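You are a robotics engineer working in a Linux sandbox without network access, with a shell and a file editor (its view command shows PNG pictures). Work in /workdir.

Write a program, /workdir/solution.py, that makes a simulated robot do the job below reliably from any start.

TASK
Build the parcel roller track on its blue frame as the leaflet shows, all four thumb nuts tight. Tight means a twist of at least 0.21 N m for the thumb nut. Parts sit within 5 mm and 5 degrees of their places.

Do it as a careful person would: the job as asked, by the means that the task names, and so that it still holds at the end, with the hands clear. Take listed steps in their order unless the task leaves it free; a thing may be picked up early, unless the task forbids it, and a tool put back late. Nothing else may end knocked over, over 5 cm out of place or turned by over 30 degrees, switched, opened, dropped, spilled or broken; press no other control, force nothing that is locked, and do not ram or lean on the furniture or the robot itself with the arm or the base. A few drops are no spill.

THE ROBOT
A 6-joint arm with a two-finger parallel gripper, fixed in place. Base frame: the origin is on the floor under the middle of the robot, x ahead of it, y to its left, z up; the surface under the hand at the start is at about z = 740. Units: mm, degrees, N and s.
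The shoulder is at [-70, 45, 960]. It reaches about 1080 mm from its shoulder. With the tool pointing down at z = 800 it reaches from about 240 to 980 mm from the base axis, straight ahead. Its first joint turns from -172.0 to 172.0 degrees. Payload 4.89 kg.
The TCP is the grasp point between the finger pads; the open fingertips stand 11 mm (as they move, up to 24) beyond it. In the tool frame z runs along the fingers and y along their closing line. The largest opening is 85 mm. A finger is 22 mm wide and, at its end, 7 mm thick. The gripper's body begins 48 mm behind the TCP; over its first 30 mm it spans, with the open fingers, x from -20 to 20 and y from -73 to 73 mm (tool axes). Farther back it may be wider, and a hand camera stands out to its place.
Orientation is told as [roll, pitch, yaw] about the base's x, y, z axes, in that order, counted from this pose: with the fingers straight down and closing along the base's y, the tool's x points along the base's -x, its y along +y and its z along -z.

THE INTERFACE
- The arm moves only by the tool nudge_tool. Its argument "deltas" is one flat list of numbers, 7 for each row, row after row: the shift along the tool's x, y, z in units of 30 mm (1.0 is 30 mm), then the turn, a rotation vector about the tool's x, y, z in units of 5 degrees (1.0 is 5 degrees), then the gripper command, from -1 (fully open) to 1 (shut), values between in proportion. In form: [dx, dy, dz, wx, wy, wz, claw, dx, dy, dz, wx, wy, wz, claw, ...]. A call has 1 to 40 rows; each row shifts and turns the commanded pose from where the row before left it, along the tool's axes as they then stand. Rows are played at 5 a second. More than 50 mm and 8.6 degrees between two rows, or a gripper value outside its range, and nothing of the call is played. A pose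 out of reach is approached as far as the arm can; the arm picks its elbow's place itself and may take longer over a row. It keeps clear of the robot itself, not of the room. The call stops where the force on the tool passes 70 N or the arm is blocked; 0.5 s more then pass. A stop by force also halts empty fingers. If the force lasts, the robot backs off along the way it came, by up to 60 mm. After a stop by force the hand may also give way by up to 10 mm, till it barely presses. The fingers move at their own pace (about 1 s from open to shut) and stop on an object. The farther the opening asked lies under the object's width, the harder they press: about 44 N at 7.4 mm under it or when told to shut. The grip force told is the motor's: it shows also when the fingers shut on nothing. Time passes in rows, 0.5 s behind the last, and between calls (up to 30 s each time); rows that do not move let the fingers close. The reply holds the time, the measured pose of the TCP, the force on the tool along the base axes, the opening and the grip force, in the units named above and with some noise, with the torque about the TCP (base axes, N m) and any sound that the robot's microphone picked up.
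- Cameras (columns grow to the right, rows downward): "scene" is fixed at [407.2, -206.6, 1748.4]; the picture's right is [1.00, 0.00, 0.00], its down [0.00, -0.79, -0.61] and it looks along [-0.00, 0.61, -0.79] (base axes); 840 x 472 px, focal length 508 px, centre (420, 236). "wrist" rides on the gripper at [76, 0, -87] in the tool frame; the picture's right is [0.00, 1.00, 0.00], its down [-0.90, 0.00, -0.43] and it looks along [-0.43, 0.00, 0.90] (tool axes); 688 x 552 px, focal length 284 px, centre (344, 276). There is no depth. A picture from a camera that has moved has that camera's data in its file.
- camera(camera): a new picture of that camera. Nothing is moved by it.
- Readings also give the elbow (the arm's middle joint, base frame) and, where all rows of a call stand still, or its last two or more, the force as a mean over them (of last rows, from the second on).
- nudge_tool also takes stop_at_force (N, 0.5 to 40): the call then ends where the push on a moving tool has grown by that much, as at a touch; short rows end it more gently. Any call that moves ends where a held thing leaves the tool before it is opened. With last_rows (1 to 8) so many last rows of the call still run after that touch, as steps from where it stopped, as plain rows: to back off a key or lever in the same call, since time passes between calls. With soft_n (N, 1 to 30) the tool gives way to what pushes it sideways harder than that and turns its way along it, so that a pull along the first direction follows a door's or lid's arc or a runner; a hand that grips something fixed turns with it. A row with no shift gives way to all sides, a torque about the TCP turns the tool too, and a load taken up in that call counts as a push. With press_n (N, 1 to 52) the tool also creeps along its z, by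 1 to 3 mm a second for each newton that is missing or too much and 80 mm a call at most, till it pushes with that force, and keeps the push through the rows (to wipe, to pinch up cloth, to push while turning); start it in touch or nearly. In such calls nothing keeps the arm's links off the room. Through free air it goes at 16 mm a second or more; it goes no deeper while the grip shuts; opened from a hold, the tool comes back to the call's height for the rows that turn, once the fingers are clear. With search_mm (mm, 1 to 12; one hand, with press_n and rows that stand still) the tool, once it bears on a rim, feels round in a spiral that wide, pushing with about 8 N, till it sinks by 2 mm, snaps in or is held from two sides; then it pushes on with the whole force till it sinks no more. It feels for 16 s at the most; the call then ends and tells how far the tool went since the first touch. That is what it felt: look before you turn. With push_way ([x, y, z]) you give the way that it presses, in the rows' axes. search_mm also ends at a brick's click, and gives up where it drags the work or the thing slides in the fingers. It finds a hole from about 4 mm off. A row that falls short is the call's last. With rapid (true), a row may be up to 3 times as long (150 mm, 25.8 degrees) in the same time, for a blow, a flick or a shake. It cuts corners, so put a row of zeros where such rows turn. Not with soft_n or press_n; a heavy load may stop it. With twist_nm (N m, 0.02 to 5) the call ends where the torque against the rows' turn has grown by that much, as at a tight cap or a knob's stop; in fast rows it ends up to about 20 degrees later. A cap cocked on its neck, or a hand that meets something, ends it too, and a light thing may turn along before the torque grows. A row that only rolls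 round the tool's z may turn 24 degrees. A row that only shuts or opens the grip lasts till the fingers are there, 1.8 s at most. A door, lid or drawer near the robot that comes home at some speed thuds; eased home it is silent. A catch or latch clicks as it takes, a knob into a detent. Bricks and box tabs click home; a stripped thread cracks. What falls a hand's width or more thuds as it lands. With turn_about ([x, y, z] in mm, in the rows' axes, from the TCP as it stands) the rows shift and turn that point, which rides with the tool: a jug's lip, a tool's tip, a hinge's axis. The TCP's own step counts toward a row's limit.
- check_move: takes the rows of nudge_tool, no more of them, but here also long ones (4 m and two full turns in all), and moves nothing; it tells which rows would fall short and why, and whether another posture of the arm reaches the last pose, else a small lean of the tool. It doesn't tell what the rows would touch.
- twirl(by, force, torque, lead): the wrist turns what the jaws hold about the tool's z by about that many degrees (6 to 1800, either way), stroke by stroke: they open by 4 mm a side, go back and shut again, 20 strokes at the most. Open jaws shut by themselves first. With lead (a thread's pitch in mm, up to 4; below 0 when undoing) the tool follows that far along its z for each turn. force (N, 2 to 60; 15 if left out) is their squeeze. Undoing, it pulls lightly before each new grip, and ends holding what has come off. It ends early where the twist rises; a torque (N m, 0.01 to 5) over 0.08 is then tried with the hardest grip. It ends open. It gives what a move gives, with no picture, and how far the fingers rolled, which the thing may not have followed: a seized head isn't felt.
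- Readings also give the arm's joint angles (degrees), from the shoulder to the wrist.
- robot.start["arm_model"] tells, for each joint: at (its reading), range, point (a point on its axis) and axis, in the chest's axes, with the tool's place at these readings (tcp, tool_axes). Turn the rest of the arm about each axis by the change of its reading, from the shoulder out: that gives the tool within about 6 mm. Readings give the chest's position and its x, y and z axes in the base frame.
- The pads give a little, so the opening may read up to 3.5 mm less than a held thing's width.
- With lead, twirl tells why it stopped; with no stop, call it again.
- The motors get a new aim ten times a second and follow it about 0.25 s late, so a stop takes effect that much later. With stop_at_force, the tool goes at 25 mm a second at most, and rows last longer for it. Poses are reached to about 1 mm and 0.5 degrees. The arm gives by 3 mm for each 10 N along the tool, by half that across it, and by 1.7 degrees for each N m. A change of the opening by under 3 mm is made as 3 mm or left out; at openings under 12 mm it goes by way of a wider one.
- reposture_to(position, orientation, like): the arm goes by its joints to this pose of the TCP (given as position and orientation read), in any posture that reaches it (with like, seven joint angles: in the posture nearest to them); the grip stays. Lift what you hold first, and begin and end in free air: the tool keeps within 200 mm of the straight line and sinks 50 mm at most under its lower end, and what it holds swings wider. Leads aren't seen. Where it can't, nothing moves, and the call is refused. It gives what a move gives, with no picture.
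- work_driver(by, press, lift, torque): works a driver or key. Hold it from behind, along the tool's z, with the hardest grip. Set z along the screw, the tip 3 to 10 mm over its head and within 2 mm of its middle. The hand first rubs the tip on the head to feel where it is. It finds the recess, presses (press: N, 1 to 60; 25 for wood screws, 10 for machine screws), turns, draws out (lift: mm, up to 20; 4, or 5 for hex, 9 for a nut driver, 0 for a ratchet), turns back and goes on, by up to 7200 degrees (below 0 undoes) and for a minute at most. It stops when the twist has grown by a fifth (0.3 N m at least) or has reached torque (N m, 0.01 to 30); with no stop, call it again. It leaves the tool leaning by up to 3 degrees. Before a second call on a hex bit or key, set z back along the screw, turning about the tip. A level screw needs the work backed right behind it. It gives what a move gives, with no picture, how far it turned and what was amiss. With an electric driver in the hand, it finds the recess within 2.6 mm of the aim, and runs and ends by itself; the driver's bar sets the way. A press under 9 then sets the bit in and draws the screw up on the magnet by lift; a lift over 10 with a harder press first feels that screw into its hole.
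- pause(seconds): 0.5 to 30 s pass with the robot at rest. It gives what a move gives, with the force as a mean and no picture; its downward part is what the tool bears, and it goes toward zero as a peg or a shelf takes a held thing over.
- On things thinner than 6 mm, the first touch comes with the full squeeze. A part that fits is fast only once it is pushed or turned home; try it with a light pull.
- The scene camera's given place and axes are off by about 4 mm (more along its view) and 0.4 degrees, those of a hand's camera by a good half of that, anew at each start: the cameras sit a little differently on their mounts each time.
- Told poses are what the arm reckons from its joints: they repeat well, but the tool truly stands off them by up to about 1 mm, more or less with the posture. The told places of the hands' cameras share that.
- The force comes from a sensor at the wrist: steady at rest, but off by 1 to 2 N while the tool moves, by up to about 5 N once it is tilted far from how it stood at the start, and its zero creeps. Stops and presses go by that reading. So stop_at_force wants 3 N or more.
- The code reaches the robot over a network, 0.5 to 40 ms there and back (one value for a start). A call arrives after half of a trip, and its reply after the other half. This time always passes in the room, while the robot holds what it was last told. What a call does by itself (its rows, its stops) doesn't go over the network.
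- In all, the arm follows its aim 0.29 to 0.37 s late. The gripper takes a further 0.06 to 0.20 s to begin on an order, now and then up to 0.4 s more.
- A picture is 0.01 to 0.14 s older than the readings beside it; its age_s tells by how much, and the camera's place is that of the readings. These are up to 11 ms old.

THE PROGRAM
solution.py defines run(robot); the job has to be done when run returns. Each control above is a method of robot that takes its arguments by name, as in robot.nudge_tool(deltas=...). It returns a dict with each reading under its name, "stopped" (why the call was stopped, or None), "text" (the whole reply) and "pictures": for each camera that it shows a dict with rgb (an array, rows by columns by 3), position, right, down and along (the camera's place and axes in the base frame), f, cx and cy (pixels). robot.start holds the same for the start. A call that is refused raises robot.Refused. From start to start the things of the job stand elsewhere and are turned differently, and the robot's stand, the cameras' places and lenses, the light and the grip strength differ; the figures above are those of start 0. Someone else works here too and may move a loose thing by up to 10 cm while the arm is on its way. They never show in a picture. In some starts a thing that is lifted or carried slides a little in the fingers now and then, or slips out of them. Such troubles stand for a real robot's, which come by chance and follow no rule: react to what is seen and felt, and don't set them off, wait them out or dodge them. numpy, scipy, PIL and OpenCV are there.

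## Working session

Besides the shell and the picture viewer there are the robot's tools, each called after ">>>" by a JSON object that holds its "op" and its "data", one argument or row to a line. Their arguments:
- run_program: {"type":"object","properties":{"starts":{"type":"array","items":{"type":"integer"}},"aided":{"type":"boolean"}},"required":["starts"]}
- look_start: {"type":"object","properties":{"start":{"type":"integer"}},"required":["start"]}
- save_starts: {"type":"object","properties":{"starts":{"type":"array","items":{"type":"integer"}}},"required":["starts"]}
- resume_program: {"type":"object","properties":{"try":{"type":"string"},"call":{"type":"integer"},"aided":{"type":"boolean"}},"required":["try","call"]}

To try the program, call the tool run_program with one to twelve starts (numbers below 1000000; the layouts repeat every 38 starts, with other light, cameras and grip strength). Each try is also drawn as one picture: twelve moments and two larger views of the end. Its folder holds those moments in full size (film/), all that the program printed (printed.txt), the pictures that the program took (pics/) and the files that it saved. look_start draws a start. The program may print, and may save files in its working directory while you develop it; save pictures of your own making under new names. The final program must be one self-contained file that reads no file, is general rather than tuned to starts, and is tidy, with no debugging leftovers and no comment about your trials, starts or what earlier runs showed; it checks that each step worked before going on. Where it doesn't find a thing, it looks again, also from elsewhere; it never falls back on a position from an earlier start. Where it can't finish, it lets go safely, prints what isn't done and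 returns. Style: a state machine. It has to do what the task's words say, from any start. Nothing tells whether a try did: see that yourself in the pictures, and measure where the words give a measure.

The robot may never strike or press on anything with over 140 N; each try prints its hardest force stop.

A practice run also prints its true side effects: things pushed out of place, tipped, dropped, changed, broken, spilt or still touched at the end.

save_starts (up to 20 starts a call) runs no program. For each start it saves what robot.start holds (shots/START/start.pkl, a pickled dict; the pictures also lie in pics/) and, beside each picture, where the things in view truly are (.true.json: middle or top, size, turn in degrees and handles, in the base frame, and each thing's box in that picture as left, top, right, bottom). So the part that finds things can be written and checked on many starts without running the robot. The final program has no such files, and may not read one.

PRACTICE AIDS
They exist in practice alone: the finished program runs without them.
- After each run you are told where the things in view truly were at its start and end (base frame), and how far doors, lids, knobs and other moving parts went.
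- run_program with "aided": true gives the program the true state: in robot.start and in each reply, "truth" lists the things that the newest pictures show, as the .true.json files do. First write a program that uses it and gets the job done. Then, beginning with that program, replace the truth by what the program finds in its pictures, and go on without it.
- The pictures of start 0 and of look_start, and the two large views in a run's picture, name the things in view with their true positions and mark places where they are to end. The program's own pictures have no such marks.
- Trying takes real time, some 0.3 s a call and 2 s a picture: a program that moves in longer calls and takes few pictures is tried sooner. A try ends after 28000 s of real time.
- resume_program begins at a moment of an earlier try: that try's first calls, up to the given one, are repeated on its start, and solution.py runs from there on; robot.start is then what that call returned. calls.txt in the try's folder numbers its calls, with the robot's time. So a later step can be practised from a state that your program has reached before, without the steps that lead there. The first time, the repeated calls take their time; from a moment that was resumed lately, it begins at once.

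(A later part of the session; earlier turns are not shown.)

```bash
cd /workdir; for s in 4 6 19; do echo == $s; awk '/lift end stop/{f=1} f' runs/035_start$s/log.txt | grep -v "review\|#[0-9]* nudge" | cut -c1-170 | head -48 | grep -v "\] carry\|\] choose\|\] recover\|\] survey"; done
```

```text
== 4
[683s #413 pic134 cpu93] lift end stop [394.  65.  51.]
      feel touch=False left=0.3 before [ 0.11  0.53  0.04 -0.03  0.1   0.01] after [-0.15  0.71 -0.26 -0.03  0.1   0.01]
      pic135 in hand True [ 0.39 -0.37 -0.13  0.02  0.   -0.04] agree 0.86/95 w=8.1 F=[0.0, 0.0, -1.0]
carry: the arm stopped on its way: DROP: the held thing left the tool
      fallen end stop [331.  46.  43.] -102 up [-0.  0.  1.] agree 0.95
[723s #440 pic146 cpu104] approach end stop [331.  46.  43.]
      follow end stop True [  -0.82    0.01   -0.   -180.      0.22   -0.  ] agree 0.92/146
[735s #442 pic147 cpu104] approach end stop [331.  46.  43.]
      follow end stop True [  0.97  -0.03   0.   180.     0.06  -0.  ] agree 0.95/146
      follow end stop True [-0.4   0.13 -0.03 -0.   -0.    0.05] agree 0.92/146
[741s #446 pic149 cpu105] take end stop [331.  46.  43.]
      feel touch=False left=0.2 before [ 0.66  0.27  0.15 -0.01  0.03 -0.03] after [ 0.64 -0.1  -0.62 -0.01  0.04 -0.04]
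[748s #450 pic149 cpu106] lift end stop [331.  46.  43.]
      feel touch=False left=0.2 before [ 0.43 -0.03 -0.45 -0.01  0.03 -0.03] after [ 0.36 -0.43 -0.41 -0.01  0.03 -0.03]
      pic150 in hand True [ 0.1  -0.26 -0.22  0.16  0.09 -0.05] agree 0.95/66 w=8.1 F=[0.8, -0.8, -0.2]
[756s #454 pic150 cpu106] set_in end stop [332.  46.  78.]
      pic151 in hand True [-0.93  0.03 -5.05 -0.21  4.33  0.05] agree 0.98/61 w=8.1 F=[-0.5, -1.3, -1.8]
      pic152 in hand True [ 0.16  0.05  0.14 -0.03 -0.04 -0.01] agree 0.85/61 w=8.1 F=[-0.5, -1.2, -2.4]
      feel touch=True left=2.3 before [-0.66 -0.33 -0.17  0.04 -0.16  0.03] after [ 1.69 -0.33 -1.52  0.04  0.24  0.03]
[764s #460 pic152 cpu106] check end stop [175.   1.  96.]
      in_seat end stop [-1.45 -0.06  2.01  0.33 -0.07  0.16] agree 0.87 0.87/127
[766s #462 pic153 cpu106] approach end stop [175.   2.  63.]
      follow end stop True [-0.   -0.2  -0.58 -0.06  0.   -0.  ] agree 0.90/133
      follow end stop True [ -0.    -0.23  -1.01 179.98   0.01   0.  ] agree 0.76/133
      follow end stop True [  0.    -0.82   0.14 179.81   0.     0.  ] agree 0.91/133
      follow end stop True [-0.   -0.74  0.59 -0.18  0.    0.  ] agree 0.92/133
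      follow end stop True [-0.   -0.09  0.29  0.34 -0.    0.  ] agree 0.86/133
[785s #472 pic158 cpu107] take end stop [175.   1.  63.]
      feel touch=False left=0.6 before [ 0.35  0.64 -0.74 -0.01  0.06 -0.02] after [ 0.49  0.53 -0.39  0.29  0.07 -0.42]
[791s #476 pic158 cpu107] lift end stop [175.   1.  63.]
      feel touch=False left=-0.1 before [ 0.38  0.43 -0.3   0.23  0.06 -0.33] after [ 0.09  0.32  0.23  0.23  0.06 -0.33]
[799s #479 pic158 cpu107] set_in end stop [175.   1.  63.]
      pic159 in hand True [ 0.03 -0.11 -0.09 -0.15 -0.06  0.09] agree 0.83/46 w=8.1 F=[2.3, -0.5, 1.0]
      pic160 in hand True [ 1.57 -0.04 -0.19 -0.31 -0.31  0.01] agree 0.98/48 w=8.1 F=[1.9, -1.2, 1.7]
      feel touch=False left=0.8 before [ 0.44 -0.47  0.21 -0.2  -0.01 -0.11] after [-0.45  0.33 -0.75 -0.11 -0.51 -0.11]
[807s #485 pic160 cpu107] check end stop [175.   1.  88.]
      in_seat end stop [-0.8  -0.07  0.12 -0.41 -0.    0.29] agree 0.94 0.94/121
[808s #487 pic161 cpu107] finish end stop [175.   1.  88.]
The track is built and its four thumb nuts are tight.
== 6
[577s #373 pic118 cpu66] lift end stop [376.  88.  51.]
      feel touch=False left=0.4 before [-0.2   0.35 -0.35  0.04 -0.19  0.06] after [-0.76  0.26 -0.35 -0.06 -0.19  0.06]
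      pic119 in hand True [ 0.39 -0.01 -0.21  0.03  0.03  0.05] agree 0.96/95 w=8.0 F=[-0.8, -0.6, -1.8]
carry: the arm stopped on its way: DROP: the held thing left the tool
      fallen end stop [241. 111.   4.] -165 up [-0.  1.  0.] agree 0.90
[618s #400 pic130 cpu84] approach end stop [241. 111.   4.]
      follow end stop True [-0.51 -0.01 -0.28  0.   -0.13 -0.  ] agree 0.98/146
      follow end stop True [ 0.13 -0.12 -0.08  0.    0.31 -0.01] agree 0.93/146
[643s #405 pic132 cpu84] approach end stop [241. 111.   4.]
      follow end stop True [-0.08 -0.03 -0.    0.   -0.02 -0.  ] agree 1.00/146
choose: no end stop can be taken
choose: no end stop can be taken
choose: no end stop can be taken
[710s #451 pic155 cpu86] finish end stop [241. 111.   4.]
Not fitted: end stop
END sim 714s real 579s cpu 86 calls 453 pics 156
== 19
[622s #388 pic114 cpu81] lift end stop [334. -49.  51.]
      feel touch=False left=-0.4 before [-0.04 -0.13  0.13 -0.06  0.05 -0.05] after [-0.76 -0.08  0.43 -0.06  0.05 -0.05]
      pic115 in hand True [ 0.23 -0.05 -0.05  0.21 -0.    0.04] agree 0.99/90 w=8.2 F=[-1.6, 0.4, -0.4]
carry: the arm stopped on its way: DROP: the held thing left the tool
      fallen end stop [ 274. -111.    8.] -83 up [-0.02  1.   -0.07] agree 0.88
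[663s #415 pic126 cpu91] approach end stop [ 274. -111.    8.]
      follow end stop True [ 0.49 -0.09  0.36  0.    0.05 -0.01] agree 0.95/148
      follow end stop True [-0.58 -0.03 -0.15  0.   -0.19 -0.  ] agree 0.79/151
[677s #419 pic128 cpu91] take end stop [ 274. -111.    7.]
      feel touch=False left=-0.4 before [-0.26  0.51 -0.2   0.01  0.12 -0.04] after [-0.5   0.36 -0.    0.01  0.14 -0.05]
take: the fingers closed to 25 mm on the end stop
      fallen end stop [ 317. -118.    4.] -88 up [-0.  1.  0.] agree 1.00
choose: no end stop can be taken
choose: no end stop can be taken
[759s #469 pic150 cpu99] finish end stop [ 317. -118.    4.]
Not fitted: end stop
END sim 762s real 616s cpu 100 calls 471 pics 151
```

```bash
cd /workdir; wc -l src/*.py; cat src/a_geometry.py src/b_models.py src/c_vision.py
```

```text
  121 src/a_geometry.py
  161 src/b_models.py
  102 src/c_vision.py
  152 src/d_fit.py
  271 src/e_search.py
  230 src/f_plan.py
  101 src/g_arm.py
  162 src/h_bench.py
  380 src/i_job.py
 1680 total
"""Builds the parcel roller track that the leaflet shows.

The program is a state machine (see Job). It finds the bolted frame, calibrates the wrist camera
on it and maps the bench. Then it fetches the parts in the leaflet's order, measures how each sits
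in the fingers, sets it in by feel and checks it. Units are mm, degrees, N and s; poses are 4 x 4
matrices in the base frame unless a name or a comment says otherwise.
"""
import itertools
from contextlib import suppress
from dataclasses import dataclass, replace
from functools import cached_property, lru_cache
from operator import attrgetter

import cv2
import numpy as np
from numpy.linalg import inv, norm
from scipy.spatial import ConvexHull
from scipy.spatial.transform import Rotation

# ------------------------------------------------------------------------------------ geometry


def shift(x=0.0, y=0.0, z=0.0):
    pose = np.eye(4)
    pose[:3, 3] = x, y, z
    return pose


def turn(x=0.0, y=0.0, z=0.0):
    """The pose of a rotation vector."""
    pose = np.eye(4)
    pose[:3, :3] = cv2.Rodrigues(np.radians([x, y, z], dtype=float))[0]
    return pose


def step(delta):
    return shift(*delta[:3]) @ turn(*delta[3:6])


def gap(start, goal):
    """The shift and rotation vector, in the axes of start, that lead to goal."""
    relative = inv(start) @ goal
    return np.r_[relative[:3, 3], Rotation.from_matrix(relative[:3, :3]).as_rotvec(degrees=True)]


def apply(pose, points):
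    return np.asarray(points, float) @ pose[:3, :3].T + pose[:3, 3]


def unit(vectors):
    return vectors / np.maximum(norm(vectors, axis=-1, keepdims=True), 1e-9)


def heading(pose):
    return np.degrees(np.arctan2(pose[1, 0], pose[0, 0]))


def wrap(angle, period=360.0):
    return (angle + period / 2) % period - period / 2


def circle(radius, corners, start=0.0):
    angles = np.radians(start + np.arange(corners) * 360 / corners)
    return radius * np.c_[np.cos(angles), np.sin(angles)]


class Solid:
    """A convex body, given by its corners."""

    def __init__(self, corners):
        self.corners = np.array(corners, float)
        self.hull = ConvexHull(self.corners)
        self.planes = np.unique(self.hull.equations.round(5), axis=0)

    @cached_property
    def edges(self):
        """Points along the edges, each with the normals of the two faces that meet there."""
        rows, faces, normals = [], self.hull.simplices, self.hull.equations[:, :3]
        for i, neighbours in enumerate(self.hull.neighbors):
            for j in neighbours:
                if i < j and normals[i] @ normals[j] < 0.9999:
                    a, b = self.corners[np.intersect1d(faces[i], faces[j])]
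                    count = max(1, round(norm(b - a) / 2.5))
                    rows += [(a + (b - a) * (k + 0.5) / count, normals[i], normals[j])
                             for k in range(count)]
        return np.array(rows).transpose(1, 0, 2)

    @cached_property
    def wire(self):
        return np.vstack([self.corners, self.edges[0][::3]])

    @cached_property
    def skin(self):
        """Points that cover the surface."""
        low, high = self.corners.min(0), self.corners.max(0)
        spacing = max(4.0, norm(high - low) / 55)
        axes = [np.linspace(a, b, int((b - a) / spacing) + 2) for a, b in zip(low, high)]
        grid = np.stack(np.meshgrid(*axes), -1).reshape(-1, 3)
        depth = self.distance(grid)
        return np.vstack([self.wire, grid[(depth < 0.1) & (depth > -0.7 * spacing)]])

    def distance(self, points):
        """How far points lie outside at least; below zero inside."""
        return (points @ self.planes[:, :3].T + self.planes[:, 3]).max(1)

    def hides(self, eye, points):
        """Which points have this body, grown a little, between them and the eye."""
        normals, offsets = self.planes[:, :3], self.planes[:, 3] - 1.2
        near, far = normals @ eye + offsets, points @ normals.T + offsets
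        crossing = near / np.where(near * far < 0, near - far, np.inf)
        enters = np.where(near > 0, np.where(far < 0, crossing, 2), 0).max(1)
        return enters < np.where((near < 0) & (far > 0), crossing, 1).min(1)


def prism(section, axis, low, high):
    return Solid([np.insert(point, axis, end) for point in np.array(section, float)
                  for end in (low, high)])


def box(xs, ys, zs):
    return Solid(list(itertools.product(xs, ys, zs)))

# ------------------------------------------------------------------------------------ the kit
# The frame's axes start on the bench under its middle; x runs toward the end stop's pocket.
# A part's axes start at its middle; the fingers close along its y and come down its z.

BENCH_Z = 740.0
SLOT_X = 46.0 * np.arange(-3, 4)
BRAKE_SLOTS = (3, 6)
RAIL_Y, RAIL_TOP, AXLE_Z = 88.0, 45.0, 35.0
STUD_X, STUD_TOP = 115.0, 78.0
STUDS = [(x, y) for y in (RAIL_Y, -RAIL_Y) for x in (-STUD_X, STUD_X)]
TUBE_END, CAP_END, CAP_RADIUS = 68.0, 75.0, 12.5
POCKET_X, POCKET_TOP, POCKET_FLOOR = 174.5, 38.0, 12.0


@dataclass(eq=False)
class Shape:
    """Solids of one colour, the fittings on them, and bores (x, radius, z of the two mouths)."""
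    name: str
    colour: str
    solids: list
    fittings: tuple = ()
    bores: tuple = ()

    @cached_property
    def bodies(self):
        return [*self.solids, *self.fittings]

    @cached_property
    def hull(self):
        return Solid(np.vstack([solid.corners for solid in self.bodies]))

    @cached_property
    def half(self):
        return abs(self.hull.corners).max(0)

    @cached_property
    def skin(self):
        return np.vstack([solid.skin for solid in self.bodies])


@dataclass(eq=False)
class Thing:
    shape: Shape
    pose: np.ndarray
    fallen: bool = False

    @property
    def place(self):
        return self.pose[:3, 3]

    @property
    def skin(self):
        return apply(self.pose, self.shape.skin)

    def distance(self, points):
        local = apply(inv(self.pose), points)
        return min(solid.distance(local).min() for solid in self.shape.bodies)

    def hides(self, eye, points):
        eye, points = apply(inv(self.pose), eye), apply(inv(self.pose), points)
        hidden = self.shape.hull.hides(eye, points)
        if hidden.any():
            hidden = np.any([solid.hides(eye, points) for solid in self.shape.bodies], axis=0)
        return hidden


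def frame_shape():
    solids = [box((-185, -164), (-78, 78), (0, 20)), box((164, 185), (-78, 78), (0, POCKET_TOP))]
    for side in (-1, 1):
        solids.append(box((-185, 185), (78 * side, 98 * side), (0, 31)))
        for a, b in zip([-185, *(SLOT_X + 4.5)], [*(SLOT_X - 4.5), 185]):
            tooth = [(a, 20), (b, 20), (b, 40.5), (a, 40.5),
                     (a + 2.7 * (a > -185), RAIL_TOP), (b - 2.7 * (b < 185), RAIL_TOP)]
            solids.append(prism(tooth, 1, 78 * side, 98 * side))
    return Shape("frame", "blue", solids)


def bolts_shape():
    studs = [prism(circle(4.2, 8) + stud, 2, RAIL_TOP, STUD_TOP) for stud in STUDS]
    lugs = [box((x - 12, x + 12), (y - 12, y + 12), (0, 8)) for x in (-150, 150) for y in (-110, 110)]
    return Shape("studs and lugs", "grey", studs + lugs)


def roller_shape(name, colour):
    return Shape(name, colour, [prism(circle(14, 32), 0, -TUBE_END, TUBE_END)],
                 [prism(circle(13.5, 16), 0, -CAP_END, CAP_END), prism(circle(4, 8), 0, -95, 95)])


def stop_shape():
    top = [corner + (38 * np.sign(corner[0]), 30.5) for corner in circle(12.1, 20, 9)[:10]]
    foot = [(-50, -37), (-45, -42.5), (45, -42.5), (50, -37)]
    return Shape("end stop", "green", [prism(top + foot, 1, -4, 4)])


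FRAME = frame_shape()
BOLTS = bolts_shape()
BRAKE = roller_shape("brake roller", "orange")
STEEL = roller_shape("steel roller", "grey")
ROLLERS = (BRAKE, STEEL)
BAR = Shape("guide bar", "yellow", [box((-160, 160), (-10, 10), (-10, 10))],
            bores=[(-STUD_X, 4.8, 10), (STUD_X, 4.8, 10)])
NUT = Shape("thumb nut", "red", [prism(circle(14.6, 8, 22.5), 2, -4.5, 9), prism(circle(9.5, 16), 2, -9, -4)],
            bores=[(0, 4.25, 9)])
STOP = stop_shape()
PARTS = {BRAKE: 2, STEEL: 5, BAR: 2, NUT: 4, STOP: 1}
STOP_STAND = Shape("slotted block", "brown",
                   [box((-60, 60), (-30, 30), (0, 8)), box((-60, 60), (-11, 11), (0, 30))])
CRADLE = Shape("cradle", "brown", [box((-162, 162), (-98, 98), (0, 6)),
                                   box((-162, 162), (78, 98), (0, 28)),
                                   box((-162, 162), (-98, -78), (0, 28))])
LEAFLET = Shape("leaflet", "lit", [prism([(0, 2), (132, 265), (135, 263), (3, 0)], 0, -210, 210)],
                [prism([(0, 0), (134, 265), (193, 0)], 0, -210, 210)])

BENCH_X, BENCH_FRONT, BENCH_BACK = 570.0, -220.0, 480.0
WALLS = Shape("walls", "grey", [box((-BENCH_X - 300, -BENCH_X), (-900, 900), (-100, 1000)),
                                box((-900, 900), (BENCH_BACK, BENCH_BACK + 300), (-100, 1000))])

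# The leaflet's steps: each part with its seat on the frame.
SEATS = [
    *[(BRAKE, shift(SLOT_X[slot], 0, AXLE_Z) @ turn(z=90)) for slot in BRAKE_SLOTS],
    *[(STEEL, shift(x, 0, AXLE_Z) @ turn(z=90)) for slot, x in enumerate(SLOT_X) if slot not in BRAKE_SLOTS],
    *[(BAR, shift(0, y, RAIL_TOP + 10)) for y in (RAIL_Y, -RAIL_Y)],
    *[(NUT, shift(x, y, RAIL_TOP + 29)) for x, y in STUDS],
    (STOP, shift(POCKET_X, 0, POCKET_FLOOR + 42.5) @ turn(z=90)),
]
# An end stop that lay flat is first stood on end in its pocket, where it can be gripped anew.
STOPOVERS = [shift(POCKET_X, 0, POCKET_FLOOR + 50) @ turn(z=90) @ turn(y=pitch) for pitch in (90, -90)]

# ------------------------------------------------------------------------------------ the hand

WIDE_OPEN = 85
HAND_DOWN = np.diag([-1.0, 1.0, -1.0, 1.0])


def fingertip(opening):
    """How far the fingertips, which swing on links, stand beyond the TCP."""
    return np.sqrt(57.5 ** 2 - (opening / 2 - 5.7) ** 2) - 33.0


@lru_cache(maxsize=None)
def finger_solids(opening, behind=0):
    """Both fingers with their links in the tool's axes, drawn out backward by behind."""
    a, tip = opening / 2, fingertip(opening)
    pieces = [(11, [(a, tip), (a + 7.5, tip), (a, tip - 38), (a + 7.5, tip - 38)]),
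              (8, [(a + 7, tip - 7), (a + 12, tip - 22), (a + 13, tip - 38), (a + 7, tip - 38)]),
              (14, [(a + 1, tip - 38), (a + 14, tip - 38), (a + 14, tip - 52), (a + 1, tip - 52)]),
              (20, [(a + 1, tip - 48), (a + 14, tip - 48), (21, -78), (6, -78)]),
              (14, [(a + 12, tip - 44), (a + 32, tip - 44), (73, -66), (73, -78), (45, -78)])]
    return [prism([(side * y, z - back) for y, z in section for back in {0, behind}], 0, -half, half)
            for half, section in pieces for side in (-1, 1)]


PALM = [box((-20, 20), (-40, 40), (-80, -48)), prism(circle(46, 12), 2, -200, -62),
        box((35, 102), (-22, 22), (-140, -72))]



def hand(x, y, z, yaw, pitch=0.0):
    """A tool pose with the fingers down; a pitch above zero tips them toward the camera's side."""
    return shift(x, y, z) @ turn(z=yaw) @ HAND_DOWN @ turn(y=pitch)

# ------------------------------------------------------------------------------------ pictures


def ramp(values, zero, one):
    return np.clip((values - zero) / (one - zero), 0, 1)


def dip(light):
    """The brightness relative to what lies round a thin dark line."""
    return light / cv2.morphologyEx(light, cv2.MORPH_CLOSE, np.ones((9, 9)))


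def sample(image, pixels):
    """Reads an image at an array of (column, row); zero outside it."""
    flat = np.float32(pixels).reshape(-1, 2)
    padded = np.resize(flat, (len(flat) // 4096 + 1, 4096, 2)) if len(flat) > 4096 else flat[None]
    if not len(flat):
        return np.zeros(pixels.shape[:-1] + image.shape[2:], image.dtype)
    values = cv2.remap(image, padded, None, cv2.INTER_LINEAR).reshape(-1, *image.shape[2:])
    return values[:len(flat)].reshape(pixels.shape[:-1] + image.shape[2:])


def bench_white(picture):
    """The colour of the grey bench in a picture that mostly shows it."""
    pixels = picture["rgb"][:300:4, ::4].reshape(-1, 3).astype(np.float32)
    pixels = pixels[pixels.min(1) > 55]
    white = np.median(pixels, axis=0)
    for _ in range(3):
        tinted = pixels / white
        white = np.median(pixels[tinted.max(1) < 1.15 * tinted.min(1)], axis=0)
    return white


class View:
    """A picture with its camera's pose, its colours told relative to the bench."""

    def __init__(self, picture, white, mount=np.eye(4), opening=None):
        axes = np.column_stack([picture["right"], picture["down"], picture["along"]])
        self.told = shift(*picture["position"])
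        self.told[:3, :3] = Rotation.from_matrix(axes).as_matrix()
        self.pose = self.told @ mount
        self.focal = picture["f"]
        self.centre = np.array([picture["cx"], picture["cy"]]) - 0.5
        self.rgb = picture["rgb"].astype(np.float32) / white
        self.clear = np.zeros(self.rgb.shape[:2], np.float32)
        self.clear[3:-3, 3:-3] = 1
        self.maps = {}
        if opening is not None:
            self.tool = self.told @ inv(CAMERA_IN_TOOL)
            fingers = self.cover(finger_solids(round(opening)) + PALM[:1], self.tool)
            self.clear *= 1 - cv2.dilate(fingers, np.ones((7, 7)))
            self.clear[476:] = 0

    def local(self, points):
        return (points - self.pose[:3, 3]) @ self.pose[:3, :3]

    def project(self, points):
        local = self.local(points)
        return self.centre + self.focal * local[..., :2] / np.maximum(local[..., 2:], 1)

    def cover(self, solids, pose):
        """The part of the picture that the solids take up."""
        mask = np.zeros_like(self.clear)
        for solid in solids:
            points = apply(pose, solid.wire)
            points = points[self.local(points)[:, 2] > 15]
            if len(points) > 2:
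                outline = cv2.convexHull(np.int32(self.project(points) * 8))
                cv2.fillConvexPoly(mask, outline, 1, shift=3)
        return mask

    @cached_property
    def tones(self):
        """Logarithms of red over green and of green over blue, and the brightest channel."""
        red, green, blue = cv2.split(cv2.GaussianBlur(self.rgb, (0, 0), 0.7) + 0.02)
        return np.log(red / green), np.log(green / blue), np.maximum(np.maximum(red, green), blue)

    def map(self, colour):
        """How much each pixel is of that colour."""
        if colour not in self.maps:
            self.maps[colour] = np.float32(COLOURS[colour](*self.tones))
        return self.maps[colour]


CAMERA_IN_TOOL = shift(75.6, 0, -86.5) @ turn(y=-25.45) @ turn(z=90)
COLOURS = {
    "blue": lambda u, v, light: ramp(-u - v, 0.12, 0.24) * ramp(v, 0.02, -0.05),
    "red": lambda u, v, light: ramp(u, 0.18, 0.33) * ramp(0.45 * u - v, 0.0, 0.08),
    "orange": lambda u, v, light: ramp(u, 0.42, 0.55) * ramp(v - 0.5 * u, 0, 0.1) * ramp(1.6 * u - v, 0, 0.1),
    "yellow": lambda u, v, light: ramp(v - 2 * u, 0.0, 0.15) * ramp(v, 0.42, 0.58) * ramp(u, 0.05, 0.12),
    "green": lambda u, v, light: ramp(-u, 0.06, 0.16) * ramp(v, 0.04, 0.12),
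    "brown": lambda u, v, light: (ramp(u, 0.14, 0.2) * ramp(u, 0.5, 0.42) * ramp(v - 0.6 * u, 0, 0.05)
                                  * ramp(2.2 * u - v, 0, 0.1)),
    "grey": lambda u, v, light: ramp(abs(u) + abs(v), 0.25, 0.12) * ramp(light, 0.4, 0.6),
    "black": lambda u, v, light: (np.maximum(ramp(light, 0.5, 0.25), ramp(dip(light), 0.85, 0.5))
                                  * ramp(abs(u) + abs(v), 0.5, 0.25)),
    "cap": lambda u, v, light: 0.7 * ramp(dip(light), 0.85, 0.5) - np.log(light) / 0.7,
    "ink": lambda u, v, light: ramp(abs(u) + abs(v), 0.12, 0.25),
    "lit": lambda u, v, light: np.log(light) / 0.5,
    "bore": lambda u, v, light: np.log(light) / 0.5,
}
```

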